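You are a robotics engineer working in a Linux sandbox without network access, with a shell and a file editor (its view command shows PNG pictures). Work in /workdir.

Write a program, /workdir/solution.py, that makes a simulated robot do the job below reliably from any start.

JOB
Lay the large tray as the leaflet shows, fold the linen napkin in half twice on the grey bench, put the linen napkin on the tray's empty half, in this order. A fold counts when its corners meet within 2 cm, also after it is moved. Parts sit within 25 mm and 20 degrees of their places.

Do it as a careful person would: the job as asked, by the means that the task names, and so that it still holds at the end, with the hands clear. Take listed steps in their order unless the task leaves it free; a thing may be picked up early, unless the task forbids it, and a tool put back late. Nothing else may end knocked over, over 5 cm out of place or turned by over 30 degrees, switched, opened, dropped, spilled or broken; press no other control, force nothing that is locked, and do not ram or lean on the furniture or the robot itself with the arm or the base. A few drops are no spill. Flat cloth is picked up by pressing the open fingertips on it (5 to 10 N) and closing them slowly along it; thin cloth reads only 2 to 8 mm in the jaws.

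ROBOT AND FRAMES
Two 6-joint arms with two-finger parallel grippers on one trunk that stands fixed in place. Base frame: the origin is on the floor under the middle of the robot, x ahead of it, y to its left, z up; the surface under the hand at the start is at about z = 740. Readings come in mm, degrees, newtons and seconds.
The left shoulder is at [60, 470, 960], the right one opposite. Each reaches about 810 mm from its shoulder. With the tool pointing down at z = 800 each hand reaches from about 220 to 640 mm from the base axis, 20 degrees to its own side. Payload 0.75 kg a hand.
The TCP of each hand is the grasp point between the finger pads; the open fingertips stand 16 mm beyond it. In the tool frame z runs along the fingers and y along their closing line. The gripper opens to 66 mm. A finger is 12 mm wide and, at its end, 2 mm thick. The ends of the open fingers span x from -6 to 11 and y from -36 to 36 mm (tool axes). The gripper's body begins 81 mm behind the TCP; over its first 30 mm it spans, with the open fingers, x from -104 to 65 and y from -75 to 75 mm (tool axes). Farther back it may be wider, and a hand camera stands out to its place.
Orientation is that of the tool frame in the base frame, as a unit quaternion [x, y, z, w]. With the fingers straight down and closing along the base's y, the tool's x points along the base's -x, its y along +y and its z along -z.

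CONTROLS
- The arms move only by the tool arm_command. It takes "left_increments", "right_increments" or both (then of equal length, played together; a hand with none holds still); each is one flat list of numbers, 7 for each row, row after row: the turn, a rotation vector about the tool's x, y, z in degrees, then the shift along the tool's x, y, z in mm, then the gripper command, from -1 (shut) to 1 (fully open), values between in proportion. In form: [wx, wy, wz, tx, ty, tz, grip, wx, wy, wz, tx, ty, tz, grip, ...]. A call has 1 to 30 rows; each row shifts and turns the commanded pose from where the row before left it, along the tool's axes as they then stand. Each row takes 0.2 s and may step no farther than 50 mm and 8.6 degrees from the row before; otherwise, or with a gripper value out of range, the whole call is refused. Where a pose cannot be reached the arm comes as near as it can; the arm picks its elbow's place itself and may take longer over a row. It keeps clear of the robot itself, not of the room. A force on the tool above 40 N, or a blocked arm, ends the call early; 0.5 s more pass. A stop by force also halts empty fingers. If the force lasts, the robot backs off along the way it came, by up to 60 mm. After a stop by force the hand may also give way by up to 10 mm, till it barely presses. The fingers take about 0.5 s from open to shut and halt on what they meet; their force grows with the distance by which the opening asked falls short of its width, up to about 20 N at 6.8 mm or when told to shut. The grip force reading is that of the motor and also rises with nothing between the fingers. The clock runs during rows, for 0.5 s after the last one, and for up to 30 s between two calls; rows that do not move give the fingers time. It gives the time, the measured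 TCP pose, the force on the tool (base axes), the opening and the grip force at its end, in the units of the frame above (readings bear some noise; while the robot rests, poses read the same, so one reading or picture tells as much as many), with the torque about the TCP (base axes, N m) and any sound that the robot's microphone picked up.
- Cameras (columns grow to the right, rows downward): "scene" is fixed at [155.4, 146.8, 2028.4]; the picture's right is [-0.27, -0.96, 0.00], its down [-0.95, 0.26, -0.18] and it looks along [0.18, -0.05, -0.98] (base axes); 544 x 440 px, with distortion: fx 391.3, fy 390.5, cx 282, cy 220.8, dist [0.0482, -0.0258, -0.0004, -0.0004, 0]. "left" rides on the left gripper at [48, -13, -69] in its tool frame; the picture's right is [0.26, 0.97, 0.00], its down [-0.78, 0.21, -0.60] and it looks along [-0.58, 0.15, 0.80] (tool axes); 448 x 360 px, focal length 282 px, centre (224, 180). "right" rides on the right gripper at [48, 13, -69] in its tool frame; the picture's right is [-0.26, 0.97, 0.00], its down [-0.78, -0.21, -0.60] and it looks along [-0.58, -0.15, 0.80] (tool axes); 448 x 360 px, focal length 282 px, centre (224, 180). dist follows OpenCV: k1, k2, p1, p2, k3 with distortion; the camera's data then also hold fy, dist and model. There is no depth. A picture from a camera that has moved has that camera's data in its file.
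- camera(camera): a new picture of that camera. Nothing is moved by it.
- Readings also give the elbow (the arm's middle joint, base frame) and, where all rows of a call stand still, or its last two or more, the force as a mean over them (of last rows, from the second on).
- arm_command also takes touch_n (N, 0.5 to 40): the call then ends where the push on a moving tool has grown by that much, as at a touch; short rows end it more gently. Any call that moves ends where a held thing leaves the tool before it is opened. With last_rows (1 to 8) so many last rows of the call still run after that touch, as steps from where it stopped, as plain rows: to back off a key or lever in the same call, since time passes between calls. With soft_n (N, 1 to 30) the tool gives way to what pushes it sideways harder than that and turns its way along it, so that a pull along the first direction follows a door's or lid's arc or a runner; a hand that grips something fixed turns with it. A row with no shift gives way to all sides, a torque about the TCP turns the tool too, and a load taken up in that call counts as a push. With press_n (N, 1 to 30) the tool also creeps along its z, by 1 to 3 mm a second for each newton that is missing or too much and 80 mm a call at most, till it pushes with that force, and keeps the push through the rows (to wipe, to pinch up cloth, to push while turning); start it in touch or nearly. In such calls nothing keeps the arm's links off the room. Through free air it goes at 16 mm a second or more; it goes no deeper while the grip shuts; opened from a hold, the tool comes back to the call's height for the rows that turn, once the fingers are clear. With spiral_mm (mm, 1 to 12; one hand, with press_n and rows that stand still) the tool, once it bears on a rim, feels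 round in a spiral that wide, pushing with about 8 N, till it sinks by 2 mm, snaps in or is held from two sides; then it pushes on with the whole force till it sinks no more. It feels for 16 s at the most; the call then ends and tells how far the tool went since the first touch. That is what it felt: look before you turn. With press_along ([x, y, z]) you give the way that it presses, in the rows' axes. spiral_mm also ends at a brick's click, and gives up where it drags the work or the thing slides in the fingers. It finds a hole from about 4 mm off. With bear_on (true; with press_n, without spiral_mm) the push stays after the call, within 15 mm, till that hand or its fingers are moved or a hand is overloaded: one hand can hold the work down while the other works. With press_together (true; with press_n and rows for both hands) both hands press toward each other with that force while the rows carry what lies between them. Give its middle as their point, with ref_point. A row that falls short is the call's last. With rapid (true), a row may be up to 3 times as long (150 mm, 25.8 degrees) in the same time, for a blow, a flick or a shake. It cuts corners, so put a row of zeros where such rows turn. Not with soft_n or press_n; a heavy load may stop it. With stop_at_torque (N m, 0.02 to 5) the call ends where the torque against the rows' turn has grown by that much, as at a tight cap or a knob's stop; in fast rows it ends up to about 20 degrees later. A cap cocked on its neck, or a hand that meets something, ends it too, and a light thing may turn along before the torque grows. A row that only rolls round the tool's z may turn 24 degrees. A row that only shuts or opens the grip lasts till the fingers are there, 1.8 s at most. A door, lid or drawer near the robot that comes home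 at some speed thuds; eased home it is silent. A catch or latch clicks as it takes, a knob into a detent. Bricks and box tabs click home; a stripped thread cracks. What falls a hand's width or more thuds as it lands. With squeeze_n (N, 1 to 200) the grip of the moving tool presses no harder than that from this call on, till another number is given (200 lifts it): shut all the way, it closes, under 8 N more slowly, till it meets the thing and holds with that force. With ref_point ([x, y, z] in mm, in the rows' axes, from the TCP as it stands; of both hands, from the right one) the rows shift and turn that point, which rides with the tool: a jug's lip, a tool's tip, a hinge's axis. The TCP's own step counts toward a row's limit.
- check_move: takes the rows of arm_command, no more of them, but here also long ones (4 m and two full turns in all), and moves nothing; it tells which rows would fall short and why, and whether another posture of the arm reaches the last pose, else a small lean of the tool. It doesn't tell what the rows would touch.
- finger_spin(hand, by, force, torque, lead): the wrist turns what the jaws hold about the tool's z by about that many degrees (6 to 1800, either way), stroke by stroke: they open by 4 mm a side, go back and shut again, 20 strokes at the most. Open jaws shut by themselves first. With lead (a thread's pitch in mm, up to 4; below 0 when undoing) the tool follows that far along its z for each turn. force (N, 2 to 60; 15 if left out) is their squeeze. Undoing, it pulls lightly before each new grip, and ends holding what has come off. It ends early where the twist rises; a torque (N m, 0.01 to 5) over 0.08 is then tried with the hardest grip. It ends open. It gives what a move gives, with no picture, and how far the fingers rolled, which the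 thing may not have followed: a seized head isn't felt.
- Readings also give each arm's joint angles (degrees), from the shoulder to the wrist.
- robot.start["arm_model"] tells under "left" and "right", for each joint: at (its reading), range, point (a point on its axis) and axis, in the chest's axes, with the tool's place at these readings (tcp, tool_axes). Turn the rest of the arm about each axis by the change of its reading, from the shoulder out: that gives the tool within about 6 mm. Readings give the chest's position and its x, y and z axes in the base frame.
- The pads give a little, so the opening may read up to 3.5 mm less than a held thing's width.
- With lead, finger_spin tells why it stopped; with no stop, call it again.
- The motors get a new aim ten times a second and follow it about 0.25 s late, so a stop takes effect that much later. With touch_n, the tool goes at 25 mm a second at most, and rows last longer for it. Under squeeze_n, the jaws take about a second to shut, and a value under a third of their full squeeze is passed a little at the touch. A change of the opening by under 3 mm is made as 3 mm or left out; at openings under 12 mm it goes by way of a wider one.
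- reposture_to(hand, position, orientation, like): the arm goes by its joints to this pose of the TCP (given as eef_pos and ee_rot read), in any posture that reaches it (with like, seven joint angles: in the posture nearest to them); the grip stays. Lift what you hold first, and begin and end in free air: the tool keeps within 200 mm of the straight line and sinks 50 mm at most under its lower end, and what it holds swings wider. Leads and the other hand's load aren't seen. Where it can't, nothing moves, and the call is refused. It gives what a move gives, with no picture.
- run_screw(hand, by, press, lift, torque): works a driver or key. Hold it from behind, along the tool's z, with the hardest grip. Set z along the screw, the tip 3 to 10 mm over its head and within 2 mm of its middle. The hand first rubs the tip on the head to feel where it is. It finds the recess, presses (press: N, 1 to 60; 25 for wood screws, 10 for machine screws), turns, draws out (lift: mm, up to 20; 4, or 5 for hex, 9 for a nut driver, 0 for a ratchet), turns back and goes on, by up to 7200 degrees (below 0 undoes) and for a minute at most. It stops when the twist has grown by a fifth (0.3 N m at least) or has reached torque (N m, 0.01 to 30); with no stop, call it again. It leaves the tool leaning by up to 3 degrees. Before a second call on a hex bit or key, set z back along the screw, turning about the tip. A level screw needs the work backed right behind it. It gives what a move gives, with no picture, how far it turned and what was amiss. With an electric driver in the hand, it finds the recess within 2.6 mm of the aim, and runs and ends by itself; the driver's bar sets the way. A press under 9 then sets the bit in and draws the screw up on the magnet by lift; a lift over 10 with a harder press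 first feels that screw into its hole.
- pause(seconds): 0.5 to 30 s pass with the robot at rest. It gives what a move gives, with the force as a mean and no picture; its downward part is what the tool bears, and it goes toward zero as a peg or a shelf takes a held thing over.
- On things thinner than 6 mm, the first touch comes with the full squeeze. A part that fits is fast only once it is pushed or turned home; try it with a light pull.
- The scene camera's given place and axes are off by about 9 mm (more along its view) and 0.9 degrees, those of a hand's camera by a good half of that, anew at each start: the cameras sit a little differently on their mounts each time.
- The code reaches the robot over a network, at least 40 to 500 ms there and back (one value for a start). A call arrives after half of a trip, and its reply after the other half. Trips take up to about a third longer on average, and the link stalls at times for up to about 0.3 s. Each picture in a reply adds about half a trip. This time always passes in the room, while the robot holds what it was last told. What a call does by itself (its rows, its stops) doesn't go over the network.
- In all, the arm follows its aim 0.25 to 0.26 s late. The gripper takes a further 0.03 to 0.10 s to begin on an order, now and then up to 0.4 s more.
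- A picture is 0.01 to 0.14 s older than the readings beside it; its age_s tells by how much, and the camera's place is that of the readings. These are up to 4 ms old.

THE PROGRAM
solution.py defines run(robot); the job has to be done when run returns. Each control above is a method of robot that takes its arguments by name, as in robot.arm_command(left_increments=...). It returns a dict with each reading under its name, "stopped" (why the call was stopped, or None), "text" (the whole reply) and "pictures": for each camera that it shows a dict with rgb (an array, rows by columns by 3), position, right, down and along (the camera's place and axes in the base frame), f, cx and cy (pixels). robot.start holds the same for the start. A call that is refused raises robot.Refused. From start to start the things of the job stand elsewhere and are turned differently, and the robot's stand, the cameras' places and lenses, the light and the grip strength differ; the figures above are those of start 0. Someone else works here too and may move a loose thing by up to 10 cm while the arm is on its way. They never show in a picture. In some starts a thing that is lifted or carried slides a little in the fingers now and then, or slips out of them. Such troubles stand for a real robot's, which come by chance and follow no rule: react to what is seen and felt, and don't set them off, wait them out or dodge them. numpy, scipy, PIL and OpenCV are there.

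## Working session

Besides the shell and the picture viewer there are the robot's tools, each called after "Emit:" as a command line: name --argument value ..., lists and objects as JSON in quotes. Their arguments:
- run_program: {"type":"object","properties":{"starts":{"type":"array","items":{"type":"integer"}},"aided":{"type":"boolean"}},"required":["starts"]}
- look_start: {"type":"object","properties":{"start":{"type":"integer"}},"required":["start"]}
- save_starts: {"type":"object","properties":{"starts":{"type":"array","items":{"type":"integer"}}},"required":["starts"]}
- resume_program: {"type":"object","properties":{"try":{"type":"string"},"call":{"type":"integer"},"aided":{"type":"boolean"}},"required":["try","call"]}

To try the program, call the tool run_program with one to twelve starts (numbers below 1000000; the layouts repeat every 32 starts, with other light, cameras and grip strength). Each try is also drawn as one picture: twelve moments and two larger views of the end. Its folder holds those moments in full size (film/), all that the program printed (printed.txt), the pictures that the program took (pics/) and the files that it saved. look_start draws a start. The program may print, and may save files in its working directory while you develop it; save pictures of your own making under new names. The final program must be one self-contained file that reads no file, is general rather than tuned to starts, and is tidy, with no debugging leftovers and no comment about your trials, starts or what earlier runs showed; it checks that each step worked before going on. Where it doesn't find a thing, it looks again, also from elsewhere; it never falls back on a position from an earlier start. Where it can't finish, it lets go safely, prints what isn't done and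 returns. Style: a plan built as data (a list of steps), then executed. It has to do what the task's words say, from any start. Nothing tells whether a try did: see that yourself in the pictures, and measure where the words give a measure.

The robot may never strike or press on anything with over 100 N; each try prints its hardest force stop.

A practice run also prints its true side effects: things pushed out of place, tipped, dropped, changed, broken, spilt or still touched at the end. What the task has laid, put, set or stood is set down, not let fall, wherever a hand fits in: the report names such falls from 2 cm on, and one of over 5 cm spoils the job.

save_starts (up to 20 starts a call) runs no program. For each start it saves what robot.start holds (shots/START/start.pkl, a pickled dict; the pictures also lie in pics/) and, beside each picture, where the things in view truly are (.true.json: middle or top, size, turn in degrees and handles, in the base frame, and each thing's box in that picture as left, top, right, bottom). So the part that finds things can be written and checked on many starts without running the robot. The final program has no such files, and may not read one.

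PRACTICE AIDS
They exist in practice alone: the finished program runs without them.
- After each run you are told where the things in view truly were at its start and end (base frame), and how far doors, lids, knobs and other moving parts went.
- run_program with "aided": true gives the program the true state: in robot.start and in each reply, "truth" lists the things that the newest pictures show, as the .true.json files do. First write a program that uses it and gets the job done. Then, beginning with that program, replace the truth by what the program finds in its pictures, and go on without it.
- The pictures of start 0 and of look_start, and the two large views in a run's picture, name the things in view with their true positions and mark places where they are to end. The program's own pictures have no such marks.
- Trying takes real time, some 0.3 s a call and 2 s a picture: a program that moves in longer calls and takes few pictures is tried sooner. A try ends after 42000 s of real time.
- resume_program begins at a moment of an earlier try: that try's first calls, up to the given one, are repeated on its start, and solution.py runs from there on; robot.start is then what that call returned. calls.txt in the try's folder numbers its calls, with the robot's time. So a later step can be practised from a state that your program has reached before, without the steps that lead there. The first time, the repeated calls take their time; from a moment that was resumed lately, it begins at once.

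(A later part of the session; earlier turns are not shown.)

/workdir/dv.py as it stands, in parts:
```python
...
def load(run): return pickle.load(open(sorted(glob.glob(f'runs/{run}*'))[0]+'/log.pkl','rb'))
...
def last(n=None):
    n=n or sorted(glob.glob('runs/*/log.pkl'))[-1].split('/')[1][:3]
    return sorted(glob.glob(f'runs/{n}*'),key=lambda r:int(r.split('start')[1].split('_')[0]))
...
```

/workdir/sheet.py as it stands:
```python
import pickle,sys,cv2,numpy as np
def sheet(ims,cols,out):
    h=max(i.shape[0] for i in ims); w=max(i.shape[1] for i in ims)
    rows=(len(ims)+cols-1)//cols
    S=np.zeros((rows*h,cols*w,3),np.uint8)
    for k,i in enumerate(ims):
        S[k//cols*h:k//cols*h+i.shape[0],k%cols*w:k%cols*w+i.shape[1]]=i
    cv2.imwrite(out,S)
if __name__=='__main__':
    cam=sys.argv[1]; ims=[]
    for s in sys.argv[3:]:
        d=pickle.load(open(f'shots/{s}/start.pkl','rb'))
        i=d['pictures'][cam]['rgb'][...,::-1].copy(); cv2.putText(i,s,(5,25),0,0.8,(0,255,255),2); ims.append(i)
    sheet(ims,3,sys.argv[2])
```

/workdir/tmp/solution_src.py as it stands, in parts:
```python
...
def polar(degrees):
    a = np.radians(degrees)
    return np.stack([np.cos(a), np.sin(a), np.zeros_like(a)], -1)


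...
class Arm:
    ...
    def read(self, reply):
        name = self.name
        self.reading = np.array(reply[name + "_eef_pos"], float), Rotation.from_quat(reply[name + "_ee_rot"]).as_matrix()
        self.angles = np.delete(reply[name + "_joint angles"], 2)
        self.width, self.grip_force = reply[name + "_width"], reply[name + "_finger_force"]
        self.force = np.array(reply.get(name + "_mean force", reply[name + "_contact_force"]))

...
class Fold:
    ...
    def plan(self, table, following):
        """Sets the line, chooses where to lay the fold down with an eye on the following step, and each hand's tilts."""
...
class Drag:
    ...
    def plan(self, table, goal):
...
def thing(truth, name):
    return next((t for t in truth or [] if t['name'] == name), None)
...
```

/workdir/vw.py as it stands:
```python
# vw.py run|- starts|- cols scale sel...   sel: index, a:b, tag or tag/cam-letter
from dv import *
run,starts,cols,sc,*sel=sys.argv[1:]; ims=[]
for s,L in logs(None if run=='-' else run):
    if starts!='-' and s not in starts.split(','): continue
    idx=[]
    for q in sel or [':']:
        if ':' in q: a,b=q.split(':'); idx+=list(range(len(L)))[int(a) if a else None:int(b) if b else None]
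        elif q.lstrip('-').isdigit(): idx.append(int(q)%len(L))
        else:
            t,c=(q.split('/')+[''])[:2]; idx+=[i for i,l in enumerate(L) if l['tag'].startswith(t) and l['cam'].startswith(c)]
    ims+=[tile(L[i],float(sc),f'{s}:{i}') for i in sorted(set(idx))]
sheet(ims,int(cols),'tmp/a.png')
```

View /workdir/tmp/b.png

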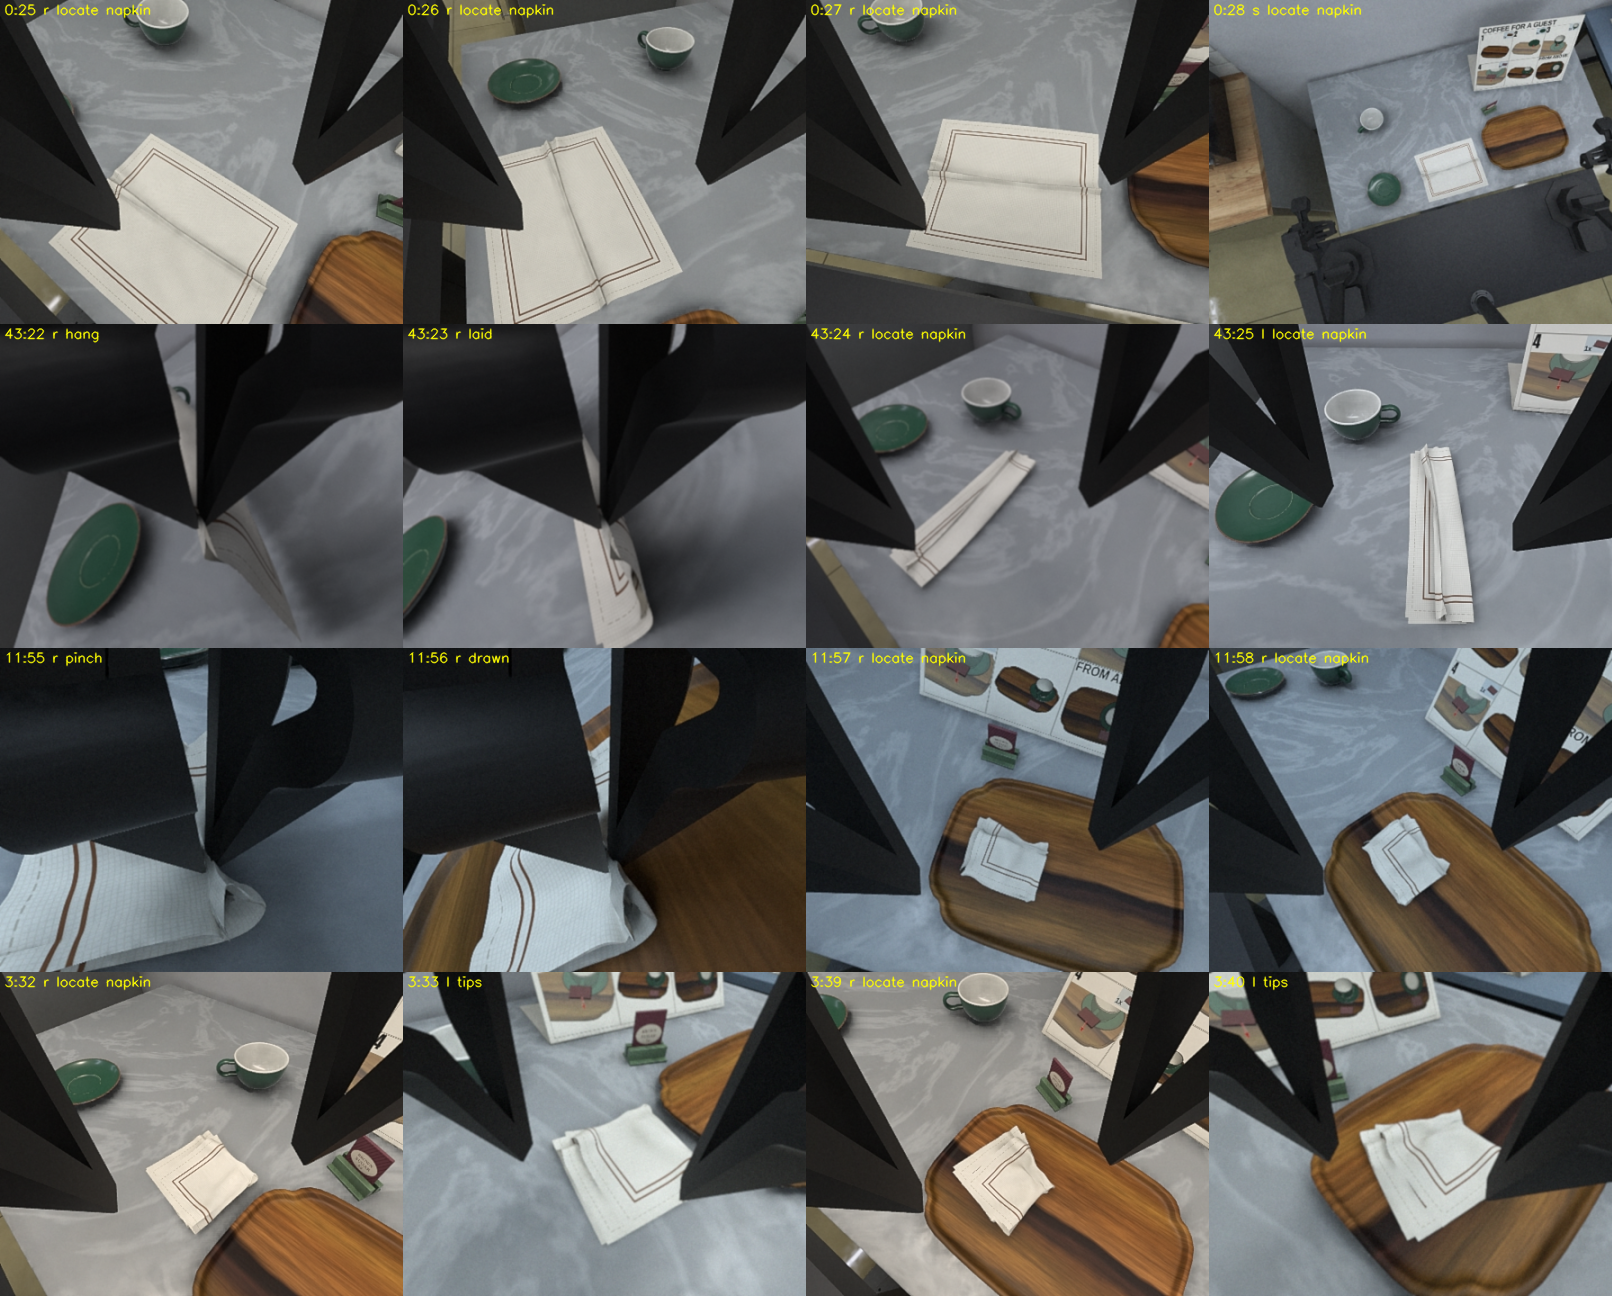

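```bash
cd /workdir && tail -22 runs/034_start43/calls.txt | cut -c1-220; python3 - <<'E'
import pickle,sys
sys.path.insert(0,'.')
import numpy as np
np.set_printoptions(precision=1,suppress=True,linewidth=200)
from dv import *
C=pickle.load(open('runs/034_start43/calls.pkl','rb'))
for c in C[-16:-3]:
    r=c['reply']; print(r['time_s'],c['moved'],r['stopped'],r['left_eef_pos'],r['right_eef_pos'],c['arms']['left']['aim'][0],c['arms']['right']['aim'][0],r['left_width'],r['right_width'])
E
cat ca.py; python3 ca.py 034; python3 ca.py 032; python3 ca.py 031
```

```text
53 112.2 s camera
54 113.7 s arm_command
55 118.4 s arm_command
56 120.0 s arm_command
57 125.8 s arm_command
58 129.5 s arm_command
59 129.6 s camera
60 134.4 s arm_command
61 138.1 s arm_command
62 138.2 s camera
63 142.1 s arm_command
64 142.2 s camera
65 145.9 s arm_command
66 146.0 s camera
67 151.8 s arm_command
68 151.9 s camera
69 155.9 s arm_command
70 156.1 s camera
71 160.0 s arm_command
72 160.1 s camera
73 163.8 s arm_command
74 163.9 s camera
102.0 ['left', 'right'] None [376.6, 140.5, 777.9] [389.0, -111.4, 782.0] [377.9 142.6 787. ] [ 389.  -108.6  792.4] 1.7 1.7
109.8 ['left', 'right'] None [515.1, 205.0, 880.5] [273.6, 185.0, 886.3] [513.9 204.  879.6] [267.2 182.9 875.7] 1.7 1.7
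112.1 ['left', 'right'] None [517.6, 129.3, 853.3] [276.9, 91.8, 843.7] [524.4  38.7 752.8] [286.2  -1.1 771.8] 1.7 1.7
113.7 ['left', 'right'] None [517.2, 128.5, 853.1] [276.2, 91.1, 842.8] [516.  129.3 846.6] [278.1  91.2 849.7] 13.7 13.7
118.4 ['left', 'right'] None [528.2, 6.5, 783.0] [284.7, -39.2, 800.7] [531.6   5.6 801.5] [289.  -34.2 806.5] 13.7 13.7
120.0 ['left', 'right'] None [529.7, 7.4, 840.7] [285.2, -35.6, 864.2] [533.2   3.6 866.4] [287.8 -31.4 869. ] 13.7 13.7
125.8 ['left'] None [200.8, 476.3, 1053.7] [285.9, -34.2, 867.1] [ 199.8  473.7 1058. ] [287.8 -31.4 869. ] 13.7 13.7
129.5 ['right'] None [200.4, 476.2, 1053.0] [291.5, -32.3, 1036.0] [ 197.4  477.  1053.6] [ 294.9  -29.2 1022.7] 13.7 66.1
134.4 ['right'] None [199.9, 476.2, 1052.7] [199.2, -461.3, 1059.0] [ 197.4  477.  1053.6] [ 196.3 -461.6 1058.4] 13.7 66.1
138.1 ['left'] None [246.2, 145.2, 1020.4] [198.7, -461.7, 1058.5] [ 248.7  140.8 1022.1] [ 195.8 -462.  1058.9] 66.1 66.1
142.1 ['left'] None [341.7, 206.0, 1053.1] [198.2, -461.7, 1058.2] [ 343.6  206.3 1046.9] [ 195.8 -462.  1058.9] 66.1 66.1
145.9 ['left'] None [202.1, 473.3, 1058.3] [197.7, -461.6, 1057.9] [ 201.2  472.7 1058.1] [ 195.8 -462.  1058.9] 66.1 66.1
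151.8 ['left'] None [326.8, 166.9, 1042.1] [197.3, -461.7, 1057.9] [ 324.2  165.5 1045.8] [ 195.8 -462.  1058.9] 66.1 66.1
# cloth table: per start fold 1 mismatch, fold 2 offsets (top pair minus bottom pair: along = toward free end, tang = toward open edge), carry
from dv import *
import re,json
def own(l):
    t=thing(l['truth'],'linen napkin'); return None if not t else A(t['own_corners'])[:,:2]
def spread(c): return round(np.linalg.norm(c[:,None]-c,axis=2).max())
def nums(s): return [float(x) for x in re.findall(r'-?\d+\.?\d*',s)]
rows=[]
for r in last(sys.argv[1]):
    s=r.split('start')[1]
    if not glob.glob(r+'/log.pkl'): continue
    L=pickle.load(open(r+'/log.pkl','rb')); N=open(r+'/notes.txt').read().split('\n')
    var=next(l for l in N if l.startswith('VARIANT')); var=re.sub(r"[{}' ]","",var[8:]); var=','.join(x for x in re.findall(r'\w+:(?:\([^)]*\)|[^,]+)',var) if x.split(':')[0] in sys.argv[2:])
    laid=[i for i,l in enumerate(L) if l['tag']=='laid']; out=[f'{s:>3} {var}']
    pos={int(l.split()[1]):k for k,l in enumerate(N) if l.startswith('pic ')}
    for f,i in enumerate(laid[:2]):
        before=N[:pos[i]]; plan=nums([l for l in before if l.startswith('plan fold')][-1])
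        mid,ang,end,eang=A(plan[:2]),plan[3],A(plan[4:6]),plan[7]
        p=max(k for k in range(i) if L[k]['tag']=='pinch'); cp=next(own(L[k]) for k in (p,p-1) if own(L[k]) is not None)
        j=next((k for k in range(i+1,len(L)) if L[k]['tag'].startswith('locate nap') and own(L[k]) is not None),None)
        if j is None: break
        c=own(L[j]); t=thing(L[j]['truth'],'linen napkin')
        n0,n1=polar(ang-90)[:2],polar(eang-90)[:2]; way=np.sign((end-c.mean(0))@n1); ahead=n1*way; left=polar(eang)[:2]
        top=((cp-mid)@n0*way<0)
        pin=[l for l in before if l.startswith('REL pinch')][-2:]; w=[nums(l.split(' w ')[1])[0] for l in pin]; lv=[nums(l)[1] for l in pin]
        asym=abs((cp[top].mean(0)-mid)@n0)-abs((cp[~top].mean(0)-mid)@n0)
        B=np.c_[-ahead,left]
        if f==0:
            lr=(cp-mid)@polar(ang)[:2]>0
            d=[(c[top&m].mean(0)-c[~top&m].mean(0))@B for m in (lr,~lr)]
            out.append(f"F1 lean {plan[10]:.0f},{plan[13]:.0f} w{way:.0f} L{d[0].round().astype(int).tolist()} R{d[1].round().astype(int).tolist()} h{t['top_z']-740:.0f} o{t['lies_open']}")
            upper=top
        else:
            ref=c[~top&~upper].mean(0)   # outer corner of the bottom pair
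            pts=[(c[m].mean(0)-ref)@B for m in (~top&upper,top&upper,top&~upper)]
            out.append(f"F2 {ang:.0f}>{eang:.0f} w{w} lv{lv} asym {asym:.0f} "+' '.join(str(q.round().astype(int).tolist()) for q in pts).replace(', ',',')+f" h{t['top_z']-740:.0f} = {spread(c)}")
    dr=[i for i,l in enumerate(L) if l['tag']=='drawn']
    if dr:
        cs=[own(L[k]) for k in (dr[0]-1,dr[0],len(L)-1)]; out.append('C '+'>'.join(str(spread(c)) if c is not None else '?' for c in cs))
    print(' | '.join(out))
  0 
  1  | F1 lean 10,-20 w-1 L[-15, 0] R[-15, 0] h12 o0.48 | F2 75>90 w[2.0, 2.1] lv[-0.3, -0.1] asym 2 [-5,-10] [-4,-4] [-10,14] h16 = 25 | C 12>12>12
  2  | F1 lean -30,20 w1 L[-9, -2] R[-17, -1] h14 o0.46
  3  | F1 lean -20,20 w1 L[-12, 1] R[-16, 1] h9 o0.47 | F2 94>75 w[1.7, 2.0] lv[-0.9, 0.6] asym 3 [-9,-1] [1,-25] [2,-5] h21 = 26 | C 34>35>33
  4  | F1 lean 20,-20 w-1 L[-9, -2] R[-18, -3] h14 o0.47 | F2 77>90 w[2.0, 2.3] lv[0.0, 0.3] asym -9 [-3,-12] [-6,-10] [-4,-1] h18 = 12 | C 15>20>20
  5  | F1 lean -30,20 w1 L[-5, -2] R[-14, -3] h12 o0.46
  7 
  9  | F1 lean -30,30 w1 L[-13, 1] R[-14, 1] h10 o0.47 | F2 104>90 w[1.9, 4.2] lv[-0.2, -0.2] asym 14 [5,-13] [10,-20] [8,-2] h16 = 22 | C 28>28>10
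 11  | F1 lean -30,20 w1 L[-9, 1] R[-14, 1] h12 o0.48 | F2 97>105 w[2.3, 2.7] lv[0.3, 0.3] asym -12 [-2,-1] [-5,-4] [-12,10] h16 = 16 | C 9>7>6
 15  | F1 lean -30,20 w1 L[-11, 1] R[-13, 2] h13 o0.47
 34  | F1 lean -30,20 w1 L[-9, -3] R[-18, -3] h13 o0.49 | F2 94>105 w[1.6, 2.0] lv[0.0, 0.0] asym -11 [-15,6] [-9,-10] [-6,7] h26 = 17 | C 25>30>23
 43  | F1 lean -30,20 w1 L[-10, 6] R[3, 6] h28 o0.3
  0  | F1 lean 10,-20 w-1 L[3, -1] R[-6, -2] h9 o0.46 | F2 75>105 w[5.4, 4.8] lv[0.1, 0.2] asym -8 [-3,1] [-5,3] [0,-2] h17 = 7 | C 7>7>8
  1 
  2  | F1 lean -30,30 w1 L[5, 0] R[1, 0] h12 o0.46 | F2 105>90 w[2.0, 2.2] lv[0.5, -0.2] asym -7 [-8,13] [0,11] [6,7] h17 = 15 | C 10>10>10
  3  | F1 lean -20,20 w1 L[1, -3] R[-10, -4] h13 o0.47 | F2 92>75 w[2.0, 2.0] lv[-0.6, 0.2] asym 0 [-13,12] [-15,-11] [-14,1] h22 = 23 | C 22>28>27
  4  | F1 lean 20,-20 w-1 L[-1, 1] R[-3, 1] h12 o0.43 | F2 76>90 w[1.7, 2.0] lv[-0.2, -0.2] asym -5 [-7,3] [-11,3] [-10,6] h16 = 12 | C 6>6>4
  5  | F1 lean -20,30 w1 L[2, 0] R[-4, 0] h13 o0.46 | F2 104>75 w[1.8, 2.2] lv[-0.6, -0.7] asym -4 [-4,5] [1,-1] [4,1] h20 = 9 | C 11>10>10
  7 
  9  | F1 lean -30,30 w1 L[8, 0] R[4, 0] h13 o0.43
 11 
 15  | F1 lean -30,20 w1 L[-1, 3] R[0, 3] h15 o0.45 | F2 93>90 w[2.0, 2.8] lv[-0.2, -0.0] asym -10 [6,-4] [0,0] [3,1] h19 = 7 | C 5>6>6
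 34  | F1 lean -30,30 w1 L[-1, 2] R[-1, 2] h14 o0.42
 43  | F1 lean -30,30 w1 L[-1, 2] R[2, 3] h18 o0.42
 40  | F1 lean 10,-20 w-1 L[3, -3] R[-6, -3] h13 o0.46 | F2 74>90 w[3.9, 2.0] lv[-0.2, -0.3] asym -2 [3,-4] [-7,3] [1,-2] h19 = 12 | C 9>7>7
 41  | F1 lean -20,20 w1 L[6, -1] R[-1, -1] h15 o0.47 | F2 96>90 w[3.7, 2.8] lv[-0.2, 0.5] asym 0 [-11,18] [-17,13] [-17,15] h20 = 23 | C 21>23>23
 42  | F1 lean 0,30 w1 L[-1, 1] R[-5, 1] h17 o0.45 | F2 103>105 w[1.9, 3.6] lv[0.4, -0.3] asym -8 [4,-2] [-5,4] [-5,9] h18 = 14 | C 14>13>13
 43  | F1 lean 0,30 w1 L[40, 25] R[0, 0] h16 o0.44 | F2 104>90 w[2.0, 2.2] lv[-0.2, -0.2] asym 15 [19,46] [22,51] [29,47] h26 = 56 | C 57>56>54
 44  | F1 lean 10,-20 w-1 L[28, -25] R[75, -13] h57 o0.33
 45  | F1 lean 10,-20 w-1 L[-1, 1] R[-2, 0] h13 o0.46 | F2 75>90 w[2.0, 2.2] lv[0.3, 0.1] asym -1 [-74,-2] [-10,12] [-7,12] h25 = 74 | C 73>15>16
 46  | F1 lean 0,30 w1 L[4, 2] R[1, 1] h15 o0.44 | F2 103>105 w[1.9, 1.9] lv[0.0, -0.0] asym -15 [3,5] [0,8] [-1,10] h19 = 10 | C 11>10>10
 47 
 65  | F1 lean -10,30 w1 L[5, -6] R[5, -6] h16 o0.45 | F2 103>90 w[2.0, 2.0] lv[0.2, 0.2] asym -4 [-9,10] [-23,9] [-21,18] h16 = 28 | C 29>29>29
 67  | F1 lean -10,20 w1 L[2, 2] R[0, 2] h11 o0.44 | F2 93>75 w[2.9, 3.6] lv[-0.7, -0.5] asym -5 [-2,5] [-8,5] [5,-2] h25 = 15 | C 14>15>17
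 70  | F1 lean 10,-20 w-1 L[5, -2] R[1, -1] h12 o0.47 | F2 76>90 w[2.0, 2.0] lv[0.1, -0.7] asym 1 [-3,6] [-11,13] [-2,7] h16 = 17 | C 13>12>13
 71  | F1 lean -0,-30 w-1 L[1, 0] R[-4, 1] h13 o0.47 | F2 74>90 w[3.6, 4.0] lv[0.1, 0.1] asym -13 [-10,5] [-25,19] [-17,16] h22 = 31 | C 24>25>25
```

```bash
cd /workdir && python3 - <<'E'
import pickle,sys,glob
sys.path.insert(0,'.')
import numpy as np
np.set_printoptions(precision=1,suppress=True,linewidth=200)
from dv import *
C=pickle.load(open('runs/034_start43/calls.pkl','rb'))
print({k:v for k,v in C[-14]['reply'].items()})
print(C[-15]['reply'].keys())
# early endings in all runs
for r in sorted(glob.glob('runs/0[23]*_start*')):
    try: C=pickle.load(open(r+'/calls.pkl','rb'))
    except Exception: continue
    for i,c in enumerate(C):
        if c['reply']['stopped']: continue
        for n in c['moved']:
            a=c['arms'][n]; d=np.linalg.norm(a['aim'][0]-a['reading'][0])
            if d>45: print(r,i,c['reply']['time_s'],n,round(d),c['tag'],a['reading'][0],a['width'],a['grip'],[k for k in c['reply'] if k not in C[0]['reply']])
E
ls runs/034_start43; diff src_031/f_cloth.py src/f_cloth.py | head -150; diff src_031/g_plan.py src/g_plan.py | grep -i -A1 "fold("
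```

```text
{'stopped': None, 'time_s': 112.1, 'left_eef_pos': [517.6, 129.3, 853.3], 'left_ee_rot': [0.984, 0.05, 0.048, -0.164], 'left_contact_force': [-2.7, 1.7, 1.9], 'left_torque': [0.16, 0.12, 0.1], 'left_width': 1.7, 'left_finger_force': 26.7, 'left_joint angles': [42.6, 70.2, 0.0, 12.9, -17.9, 106.0, -135.2], 'left_elbow': [282.9, 265.0, 1005.0], 'left hand out of reach, approached as far as the arm can': 'row 7 (row 7: joint 2 at its end (1 is at the shoulder); short by 7.0 mm and 1.0 degrees)', 'right_eef_pos': [276.9, 91.8, 843.7], 'right_ee_rot': [-0.026, 0.965, 0.248, 0.083], 'right_contact_force': [4.2, 12.6, -3.7], 'right_torque': [-0.25, 0.03, 0.05], 'right_width': 1.7, 'right_finger_force': 27.1, 'right_joint angles': [68.0, 39.2, 0.0, 78.3, 4.8, 32.4, 61.5], 'right_elbow': [147.9, -250.9, 1154.9], "left joints allow a turn about the tool's z of": [40.0, -310.0], "right joints allow a turn about the tool's z of": [110.0, -230.0], 'chest position': [-0.0, -0.1, 960.1], 'chest axes': [[1.0, 0.0, 0.0], [0.0, 1.0, 0.0], [0.0, 0.0, 1.0]]}
dict_keys(['stopped', 'time_s', 'left_eef_pos', 'left_ee_rot', 'left_contact_force', 'left_mean force', 'left_torque', 'left_width', 'left_finger_force', 'left_joint angles', 'left_elbow', 'right_eef_pos', 'right_ee_rot', 'right_contact_force', 'right_mean force', 'right_torque', 'right_width', 'right_finger_force', 'right_joint angles', 'right_elbow', "left joints allow a turn about the tool's z of", "right joints allow a turn about the tool's z of", 'chest position', 'chest axes'])
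runs/026_start64 20 55.4 right 48  [431.5  -4.4 758.1] 51.7 0.5757575757575757 []
runs/026_start64 21 59.4 right 48  [431.2  -4.  758. ] 2.0 -1.0 ['left_mean force', 'right_mean force']
runs/026_start65 19 47.7 right 46  [422.1  -1.6 758.5] 59.8 0.8181818181818181 []
runs/026_start65 20 48.7 right 46  [422.1  -1.6 758.5] 59.6 0.8181818181818181 []
runs/026_start65 21 49.7 right 46  [422.3  -1.8 758.4] 59.9 0.8181818181818181 []
runs/026_start65 22 50.7 right 46  [422.3  -1.8 758.4] 59.9 0.8181818181818181 []
runs/026_start65 23 54.6 right 46  [418.8   0.  758.2] 2.0 -1.0 ['left_mean force', 'right_mean force']
runs/026_start96 21 67.0 right 47  [417.2 -21.9 758.5] 59.8 0.8181818181818181 []
runs/026_start96 22 78.4 right 47  [418.  -22.2 758.3] 3.2 -1.0 ['left_mean force', 'right_mean force']
runs/029_start2 113 352.2 right 46 hover napkin [379.6  87.4 763.6] 54.0 0.6363636363636365 []
runs/029_start2 114 360.4 right 45 hover napkin [380.1  85.  763.6] 3.6 -1.0 []
runs/029_start8 53 185.8 right 62  [410.1 125.7 794.1] 5.1 -1.0 []
runs/030_start35 106 365.8 right 46 hover napkin [399.2  79.1 759.6] 54.0 0.6363636363636365 []
runs/030_start35 107 374.8 right 47 hover napkin [400.5  78.6 759.7] 2.1 -1.0 []
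runs/030_start37 103 363.6 right 47 hover napkin [385.9  84.5 761.6] 53.7 0.6363636363636365 []
runs/030_start37 104 364.7 right 47 hover napkin [385.9  84.5 761.7] 53.7 0.6363636363636365 []
runs/030_start37 105 369.3 right 47 hover napkin [388.2  82.5 761.4] 2.0 -1.0 []
runs/031_start67 105 374.6 right 47 hover napkin [341.8 111.9 758.4] 39.8 0.21212121212121215 []
runs/031_start67 106 380.0 right 47 hover napkin [344.8 110.6 758.6] 1.7 -1.0 []
runs/031_start67 122 429.6 right 47 hover napkin [394.6  75.8 759.6] 53.5 0.6363636363636365 []
runs/031_start67 123 430.5 right 47 hover napkin [394.6  75.7 759.6] 53.5 0.6363636363636365 []
runs/031_start67 124 431.5 right 47 hover napkin [394.6  75.7 759.6] 53.5 0.6363636363636365 []
runs/031_start67 125 440.3 right 47 hover napkin [398.5  73.7 759.7] 3.6 -1.0 []
runs/034_start43 27 112.1 left 135  [517.6 129.3 853.3] 1.7 -1.0 ['left hand out of reach, approached as far as the arm can']
runs/034_start43 27 112.1 right 118  [276.9  91.8 843.7] 1.7 -1.0 ['left hand out of reach, approached as far as the arm can']
calls.pkl
calls.txt
film
film.png
log.pkl
notes.txt
pics
printed.txt
solution.py
46,47c46,52
< def pinch(rig, poses, opening, force, drift):
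<     """Presses the open fingertips on the cloth and closes them slowly along it; tells whether all hands hold it."""
---
> def hold_above(rig, poses, height, step):
>     for arm in poses:
>         arm.push = 0.0
>     return rig.follow({arm: [(p + Z * height, axes)] for arm, (p, axes) in poses.items()}, step=step)
> 
> 
> def descend(rig, poses, opening):
51c56
<         rig.follow({arm: [(p + Z * height, axes)] for arm, (p, axes) in poses.items()}, step=step)
---
>         hold_above(rig, poses, height, step)
52a58,62
> 
> 
> def pinch(rig, poses, opening, force, drift):
>     """Presses the open fingertips on the cloth and closes them slowly along it; tells whether all hands hold it."""
>     descend(rig, poses, opening)
68,70c78,80
< def give_up_pinch(rig, arms):
<     poses = {arm: arm.pose for arm in arms}
<     rig.follow({arm: [(p + Z * 5, axes)] for arm, (p, axes) in poses.items()}, step=5)
---
> def release(rig, poses):
>     """Puts pinched cloth back where it was taken up, and lets go of it."""
>     hold_above(rig, poses, 5, 12)
72c82
<     rig.follow({arm: [(p + Z * 80 + Y * arm.side * 30, axes)] for arm, (p, axes) in poses.items()}, step=12)
---
>     hold_above(rig, poses, 50, 10)
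75,76c85,86
< def hover(table, poses, sure):
<     """Takes the hands over their poses on the napkin and corrects these by what each one sees; None if it has moved."""
---
> def hover(table, poses):
>     """Takes the hands to where their cameras look down on their poses on the napkin."""
84a95,99
> 
> 
> def take_aim(table, poses, sure):
>     """The poses on the napkin, corrected by what each hand sees from above them; None if the napkin has moved."""
>     hover(table, poses)
89c104
<         seen = napkin.as_seen(rig.look(arm), tip)
---
>         seen = table.napkin.as_seen(table.rig.look(arm), tip)
101,103c116,119
<     def __init__(self, half, inset, opening, biases, glide, low, taut, lays):
<         self.half, self.inset, self.opening, self.biases = half, inset, opening, biases
<         self.glide, self.low, self.taut = glide, low, taut
---
>     def __init__(self, half, inset, opening, biases, low, taut, lays):
>         """The lays are the ranges of x, y and heading at which the line may end, and of how far it trails till there."""
>         self.half = self.widest = half
>         self.inset, self.opening, self.biases, self.low, self.taut = inset, opening, biases, low, taut
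107c123,126
<         self.run = self.drop - 30 + glide
---
> 
>     @property
>     def pitches(self):
>         """The pitches toward each other at which the hands do not meet."""
109c128
<         self.pitches = pitches[hull(*tip_pose(np.zeros(3), tool(0, pitches)))[..., 0].max(-1) < half - 6]
---
>         return pitches[hull(*tip_pose(np.zeros(3), tool(0, pitches)))[..., 0].max(-1) < self.half - 6]
129,130c148,151
<         self.middle = at_height(corners[:2].mean(0), BENCH_Z) - polar(self.angle) * (self.inset + self.half)
<         ends, aheads = at_height(self.lays, BENCH_Z), polar(self.lays[:, 2])
---
>         left, right = (table.napkin.waist - corners[:2].mean(0)) @ polar(self.angle)
>         self.half = np.clip((left - right) / 2 - self.inset, 28, self.widest)
>         self.middle = at_height(corners[:2].mean(0), BENCH_Z) + polar(self.angle) * (left - self.inset - self.half)
>         ends, aheads, runs = at_height(self.lays[:, :3], BENCH_Z), polar(self.lays[:, 2]), self.lays[:, 3:]
132,133c153,155
<                          for forward in np.linspace(15 - self.run, self.ridge + 10, 4) for side in np.linspace(-1, 1, 7)], 1)
<         free = np.min([area[..., 0] - table.front + 8] + [block.beside(area) for block in blocks], axis=(0, 2)) > 8
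---
>                          for forward in np.linspace(15 - runs, self.ridge + 10, 5) for side in np.linspace(-1, 1, 7)], 1)
>         inside = np.minimum(area[..., 0] - table.front, PLATFORM.beside(area) - 50)
>         free = np.min([inside, *[block.beside(area) for block in blocks]], axis=(0, 2)) > 8
136,137c158,159
<         ends, aheads = ends[free], aheads[free]
<         angles, tops = wrap(heading(aheads), 180) + 90, ends - aheads * self.run + Z * (self.drop + 12)
---
>         ends, aheads, runs = ends[free], aheads[free], runs[free]
>         angles, tops = wrap(heading(aheads), 180) + 90, ends - aheads * runs + Z * (self.drop + 14)
141c163
<         score, choices, index = 0, {}, np.arange(len(ends))
---
>         score, choices, index = runs[:, 0] / 12, {}, np.arange(len(ends))
152,153c174,175
<         best = np.argmax(worst + score)
<         note("plan fold", self.middle, self.angle, "to", ends[best], angles[best], *[choices[arm][best] for arm in rig.arms], "ease", worst[best])  # dev
---
>         best = np.argmax(worst + 3 * np.minimum(worst, 4) + score)
>         note("plan fold", self.middle, self.angle, "to", ends[best], angles[best], *[choices[arm][best] for arm in rig.arms], "ease", worst[best], "run", runs[best, 0], "half", self.half)  # dev
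172,182c194,207
<         go([(middle + Z * 25, angle, 0)], step=10)
<         note("REL up", *[a.width for a in rig.arms], rig.reply["stopped"])  # dev
<         if min(arm.width for arm in rig.arms) < 0.7:
<             go([(middle + Z * 5, angle, 0)], step=10)
<             rig.jaws(rig.arms, 16)
<             go([(middle + Z * 80, angle, 0)], half + 30, step=12)
<             return False
<         go([(up + (top - up) * t, angle + (last - angle) * t, t) for t in np.linspace(0, 1, 7)], step=18, swing=5, rest=3)
<         snap(rig, "hang", "right"); note("REL hang", *[a.width for a in rig.arms], rig.reply["stopped"])  # dev
<         go([(top + ahead * self.glide - Z * 32, last, 1.3), (top + ahead * (self.glide + 35) - Z * 66, last, 1.6),
<             (end - ahead * 8 + Z * (self.low + 5), last, 2), (end + Z * self.low, last, 2)], step=14)
---
>         lift = [(up + (top - up) * t, angle + (last - angle) * t, t) for t in np.linspace(0, 1, 7)]
>         for keys, step in (([(middle + Z * 25, angle, 0)], 10), (lift, 18)):
>             stopped = go(keys, step=step, swing=5, rest=2)
>             if FAKE(napkin): return False  # dev
>             note("REL up", *[a.width for a in rig.arms], stopped)  # dev
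>             if stopped or min(arm.width for arm in rig.arms) < 0.7:
>                 return False
>         snap(rig, "hang", "right")  # dev
>         glide = gap(top, end) - self.drop + 30
>         down = [(top + ahead * min(glide - 5, 90) - Z * 32, last, 1.2), (top + ahead * glide - Z * 35, last, 1.3),
>                 (top + ahead * (glide + 37) - Z * 66, last, 1.6), (end - ahead * 8 + Z * (self.low + 5), last, 2),
>                 (end + Z * self.low, last, 2)]
>         if go(down, step=14):
>             go(down[-2:], step=14)
190a216,242
>     def undo(self, table, poses):
>         """Lets go of the line, presses on one half near its outer edge and pulls that outward till the cloth lies flat."""
>         rig, leans, options = table.rig, np.arange(-40.0, 41, 10), []
>         release(rig, poses)
>         for outward in polar(self.angle + vec(-90, 90)):
>             ends = self.middle + outward * vec(self.drop - 22, self.drop + self.opening)[:, None]
>             merits = {arm: self.eases(arm, ends, np.full(2, self.angle), leans, table.blocks()).min(0) for arm in rig.arms}
>             options.append((min(merit.max() for merit in merits.values()), ends, merits))
>         easiest, ends, merits = max(options, key=lambda option: option[0])
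>         if easiest < 0:
>             raise Trouble("the hands cannot pull the napkin flat again")
>         pulls = {}
>         for arm, merit in merits.items():
>             liking = np.minimum(merit, ENOUGH) - np.abs(leans) / 10 - np.abs(self.pitches[:, None] - 14) / 30
>             pitch, lean = np.unravel_index(liking.argmax(), liking.shape)
>             pulls[arm] = [self.pose(arm, end, self.angle, self.pitches[pitch], leans[lean], self.half - 2) for end in ends]
>             note("plan pull", arm.name, ends[0], ends[1], self.pitches[pitch], leans[lean], easiest)  # dev
>         starts, stops = ({arm: pull[k] for arm, pull in pulls.items()} for k in (0, 1))
>         hold_above(rig, starts, 50, 25)
>         descend(rig, starts, 0)
>         press(rig, starts, 7)
>         snap(rig, "pull", "right"); cloth(rig, "pull")  # dev
<     first = Fold(half=124, inset=16, opening=40, biases=(2, 1.5), glide=60, low=7, taut=1,
<                  lays=(range(360, 461, 20), range(-120, 161, 20), (-115, -105, -95, -85, -75, -65)))
<     second = Fold(half=48, inset=VARIANT["inset"], opening=54, biases=(4.2, 2.4), glide=100, low=13, taut=2,
<                   lays=(range(380, 501, 15), range(-60, 161, 20), (-15, 0, 15)))
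--
>     first = Fold(half=124, inset=16, opening=48, biases=(2, 1.5), low=7, taut=1,
>                  lays=(range(360, 461, 20), range(-120, 161, 20), range(-115, -64, 10), (145, 165, 185)))
>     second = Fold(half=48, inset=14, opening=54, biases=VARIANT["biases"], low=13, taut=2,
>                   lays=(range(380, 531, 15), range(-60, 161, 20), (-15, 0, 15), (178, 205, 230)))
```

```bash
cd /workdir && cat > t32.py <<'E'
# fold 1: offset (top minus bottom, toward the free end) at pinch, laid, released
from dv import *
import re
def own(l):
    t=thing(l['truth'],'linen napkin'); return None if not t else A(t['own_corners'])[:,:2]
def nums(s): return [float(x) for x in re.findall(r'-?\d+\.?\d*',s)]
for run in sys.argv[1:]:
  for r in last(run):
    s=r.split('start')[1]
    L=pickle.load(open(r+'/log.pkl','rb')); N=open(r+'/notes.txt').read().split('\n')
    laid=[i for i,l in enumerate(L) if l['tag']=='laid']
    if not laid: continue
    pos={int(l.split()[1]):k for k,l in enumerate(N) if l.startswith('pic ')}
    i=laid[0]; before=N[:pos[i]]; line=[l for l in before if l.startswith('plan fold')][-1]; plan=nums(line)
    mid,ang,end,eang=A(plan[:2]),plan[3],A(plan[4:6]),plan[7]
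    p=max(k for k in range(i) if L[k]['tag']=='pinch'); cp=next(own(L[k]) for k in (p,p-1) if own(L[k]) is not None)
    c0=next(own(L[k]) for k in range(p-2,0,-1) if own(L[k]) is not None)
    j=next((k for k in range(i+1,len(L)) if L[k]['tag'].startswith('locate nap') and own(L[k]) is not None),None)
    c=own(L[j]); n0,n1=polar(ang-90)[:2],polar(eang-90)[:2]; way=np.sign((end-c.mean(0))@n1); ahead=n1*way; left=polar(eang)[:2]
    top=((cp-mid)@n0*way<0); lr=(cp-mid)@polar(ang)[:2]>0
    def off(c): return [round(float((c[top&m].mean(0)-c[~top&m].mean(0))@-ahead)) for m in (lr,~lr)]
    moved=[[round(float((cp[t&m].mean(0)-c0[t&m].mean(0))@n0*way*(1 if t is top else -1))) for m in (lr,~lr)] for t in (top,~top)]
    h=own(L[i-1]); hz=A(thing(L[i-1]['truth'],'linen napkin')['own_corners'])[:,2] if h is not None else None
    print(run,s,'run',plan[-2] if 'run' in line else 145,'drawn in top/bottom',moved,'hang z top/bot',None if h is None else (hz[top].round().tolist(),hz[~top].round().tolist()),'laid',off(own(L[i])) if own(L[i]) is not None else None,'after',off(c),'len bottom',round(float((end-c[~top].mean(0))@ahead)))
E
python3 t32.py 031 032 034; python3 vw.py 034 1,2,4,9 4 0.9 pinch/r hang laid && cp tmp/a.png tmp/b.png
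```

```text
031 40 run 145 drawn in top/bottom [[20, 24], [23, 29]] hang z top/bot ([760.0, 763.0], [759.0, 754.0]) laid [4, -4] after [3, -6] len bottom 114
031 41 run 145 drawn in top/bottom [[20, 20], [21, 21]] hang z top/bot ([746.0, 756.0], [753.0, 745.0]) laid [9, -1] after [6, -1] len bottom 109
031 42 run 145 drawn in top/bottom [[24, 30], [28, 19]] hang z top/bot ([758.0, 761.0], [753.0, 750.0]) laid [0, -6] after [-1, -5] len bottom 108
031 43 run 145 drawn in top/bottom [[22, 30], [29, 27]] hang z top/bot ([759.0, 764.0], [761.0, 762.0]) laid [44, -1] after [40, 0] len bottom 83
031 44 run 145 drawn in top/bottom [[18, 21], [23, 28]] hang z top/bot ([740.0, 783.0], [792.0, 744.0]) laid [24, 75] after [28, 75] len bottom 33
031 45 run 145 drawn in top/bottom [[20, 22], [21, 23]] hang z top/bot ([758.0, 763.0], [756.0, 751.0]) laid [-1, -1] after [-1, -2] len bottom 115
031 46 run 145 drawn in top/bottom [[24, 24], [27, 23]] hang z top/bot ([760.0, 754.0], [752.0, 753.0]) laid [6, 1] after [4, 1] len bottom 101
031 65 run 145 drawn in top/bottom [[21, 22], [30, 20]] hang z top/bot ([755.0, 757.0], [740.0, 752.0]) laid [10, 5] after [5, 5] len bottom 100
031 67 run 145 drawn in top/bottom [[27, 24], [29, 20]] hang z top/bot ([754.0, 768.0], [766.0, 750.0]) laid [2, 1] after [2, 0] len bottom 107
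031 70 run 145 drawn in top/bottom [[20, 17], [23, 25]] hang z top/bot ([754.0, 765.0], [765.0, 753.0]) laid [7, 1] after [5, 1] len bottom 112
031 71 run 145 drawn in top/bottom [[22, 21], [21, 25]] hang z top/bot ([758.0, 760.0], [758.0, 751.0]) laid [3, -4] after [1, -4] len bottom 119
032 0 run 9.0 drawn in top/bottom [[20, 21], [22, 27]] hang z top/bot ([764.0, 758.0], [758.0, 758.0]) laid [6, -4] after [3, -6] len bottom 112
032 2 run 8.26 drawn in top/bottom [[20, 17], [25, 24]] hang z top/bot ([757.0, 757.0], [754.0, 757.0]) laid [5, 1] after [5, 1] len bottom 115
032 3 run 3.67 drawn in top/bottom [[25, 20], [19, 32]] hang z top/bot ([754.0, 777.0], [762.0, 750.0]) laid [3, -10] after [1, -10] len bottom 113
032 4 run 8.77 drawn in top/bottom [[22, 25], [21, 30]] hang z top/bot ([761.0, 771.0], [765.0, 755.0]) laid [0, -2] after [-1, -3] len bottom 103
032 5 run 9.0 drawn in top/bottom [[21, 23], [22, 20]] hang z top/bot ([758.0, 753.0], [745.0, 758.0]) laid [1, -4] after [2, -4] len bottom 120
032 9 run 8.65 drawn in top/bottom [[23, 21], [27, 20]] hang z top/bot ([767.0, 766.0], [763.0, 767.0]) laid [9, 4] after [8, 4] len bottom 108
032 15 run 6.42 drawn in top/bottom [[22, 20], [25, 22]] hang z top/bot ([756.0, 758.0], [754.0, 753.0]) laid [7, 0] after [-1, 0] len bottom 106
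032 34 run 8.23 drawn in top/bottom [[22, 20], [28, 22]] hang z top/bot ([767.0, 760.0], [754.0, 757.0]) laid [1, -1] after [-1, -1] len bottom 98
032 43 run 8.44 drawn in top/bottom [[27, 24], [28, 21]] hang z top/bot ([763.0, 752.0], [752.0, 756.0]) laid [0, 1] after [-1, 2] len bottom 104
034 1 run 145.0 drawn in top/bottom [[29, 26], [23, 20]] hang z top/bot ([766.0, 771.0], [751.0, 746.0]) laid [-12, -15] after [-15, -15] len bottom 118
034 2 run 185.0 drawn in top/bottom [[29, 34], [23, 24]] hang z top/bot ([757.0, 766.0], [744.0, 743.0]) laid [-10, -15] after [-9, -17] len bottom 116
034 3 run 145.0 drawn in top/bottom [[27, 33], [23, 22]] hang z top/bot ([761.0, 777.0], [757.0, 748.0]) laid [-8, -15] after [-12, -16] len bottom 115
034 4 run 145.0 drawn in top/bottom [[31, 30], [27, 26]] hang z top/bot ([767.0, 774.0], [760.0, 746.0]) laid [-6, -17] after [-9, -18] len bottom 106
034 5 run 185.0 drawn in top/bottom [[25, 32], [23, 23]] hang z top/bot ([759.0, 760.0], [743.0, 749.0]) laid [-4, -14] after [-5, -14] len bottom 117
034 9 run 185.0 drawn in top/bottom [[31, 28], [22, 18]] hang z top/bot ([767.0, 766.0], [748.0, 748.0]) laid [-11, -14] after [-13, -14] len bottom 119
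034 11 run 185.0 drawn in top/bottom [[27, 25], [27, 23]] hang z top/bot ([757.0, 759.0], [740.0, 741.0]) laid [-8, -14] after [-9, -14] len bottom 117
034 15 run 185.0 drawn in top/bottom [[28, 31], [23, 23]] hang z top/bot ([755.0, 767.0], [749.0, 740.0]) laid [-10, -12] after [-11, -13] len bottom 114
034 34 run 185.0 drawn in top/bottom [[26, 31], [26, 22]] hang z top/bot ([760.0, 764.0], [743.0, 745.0]) laid [-8, -17] after [-9, -18] len bottom 119
034 43 run 185.0 drawn in top/bottom [[26, 18], [23, 30]] hang z top/bot ([762.0, 753.0], [753.0, 744.0]) laid [-8, 3] after [-10, 3] len bottom 153
```

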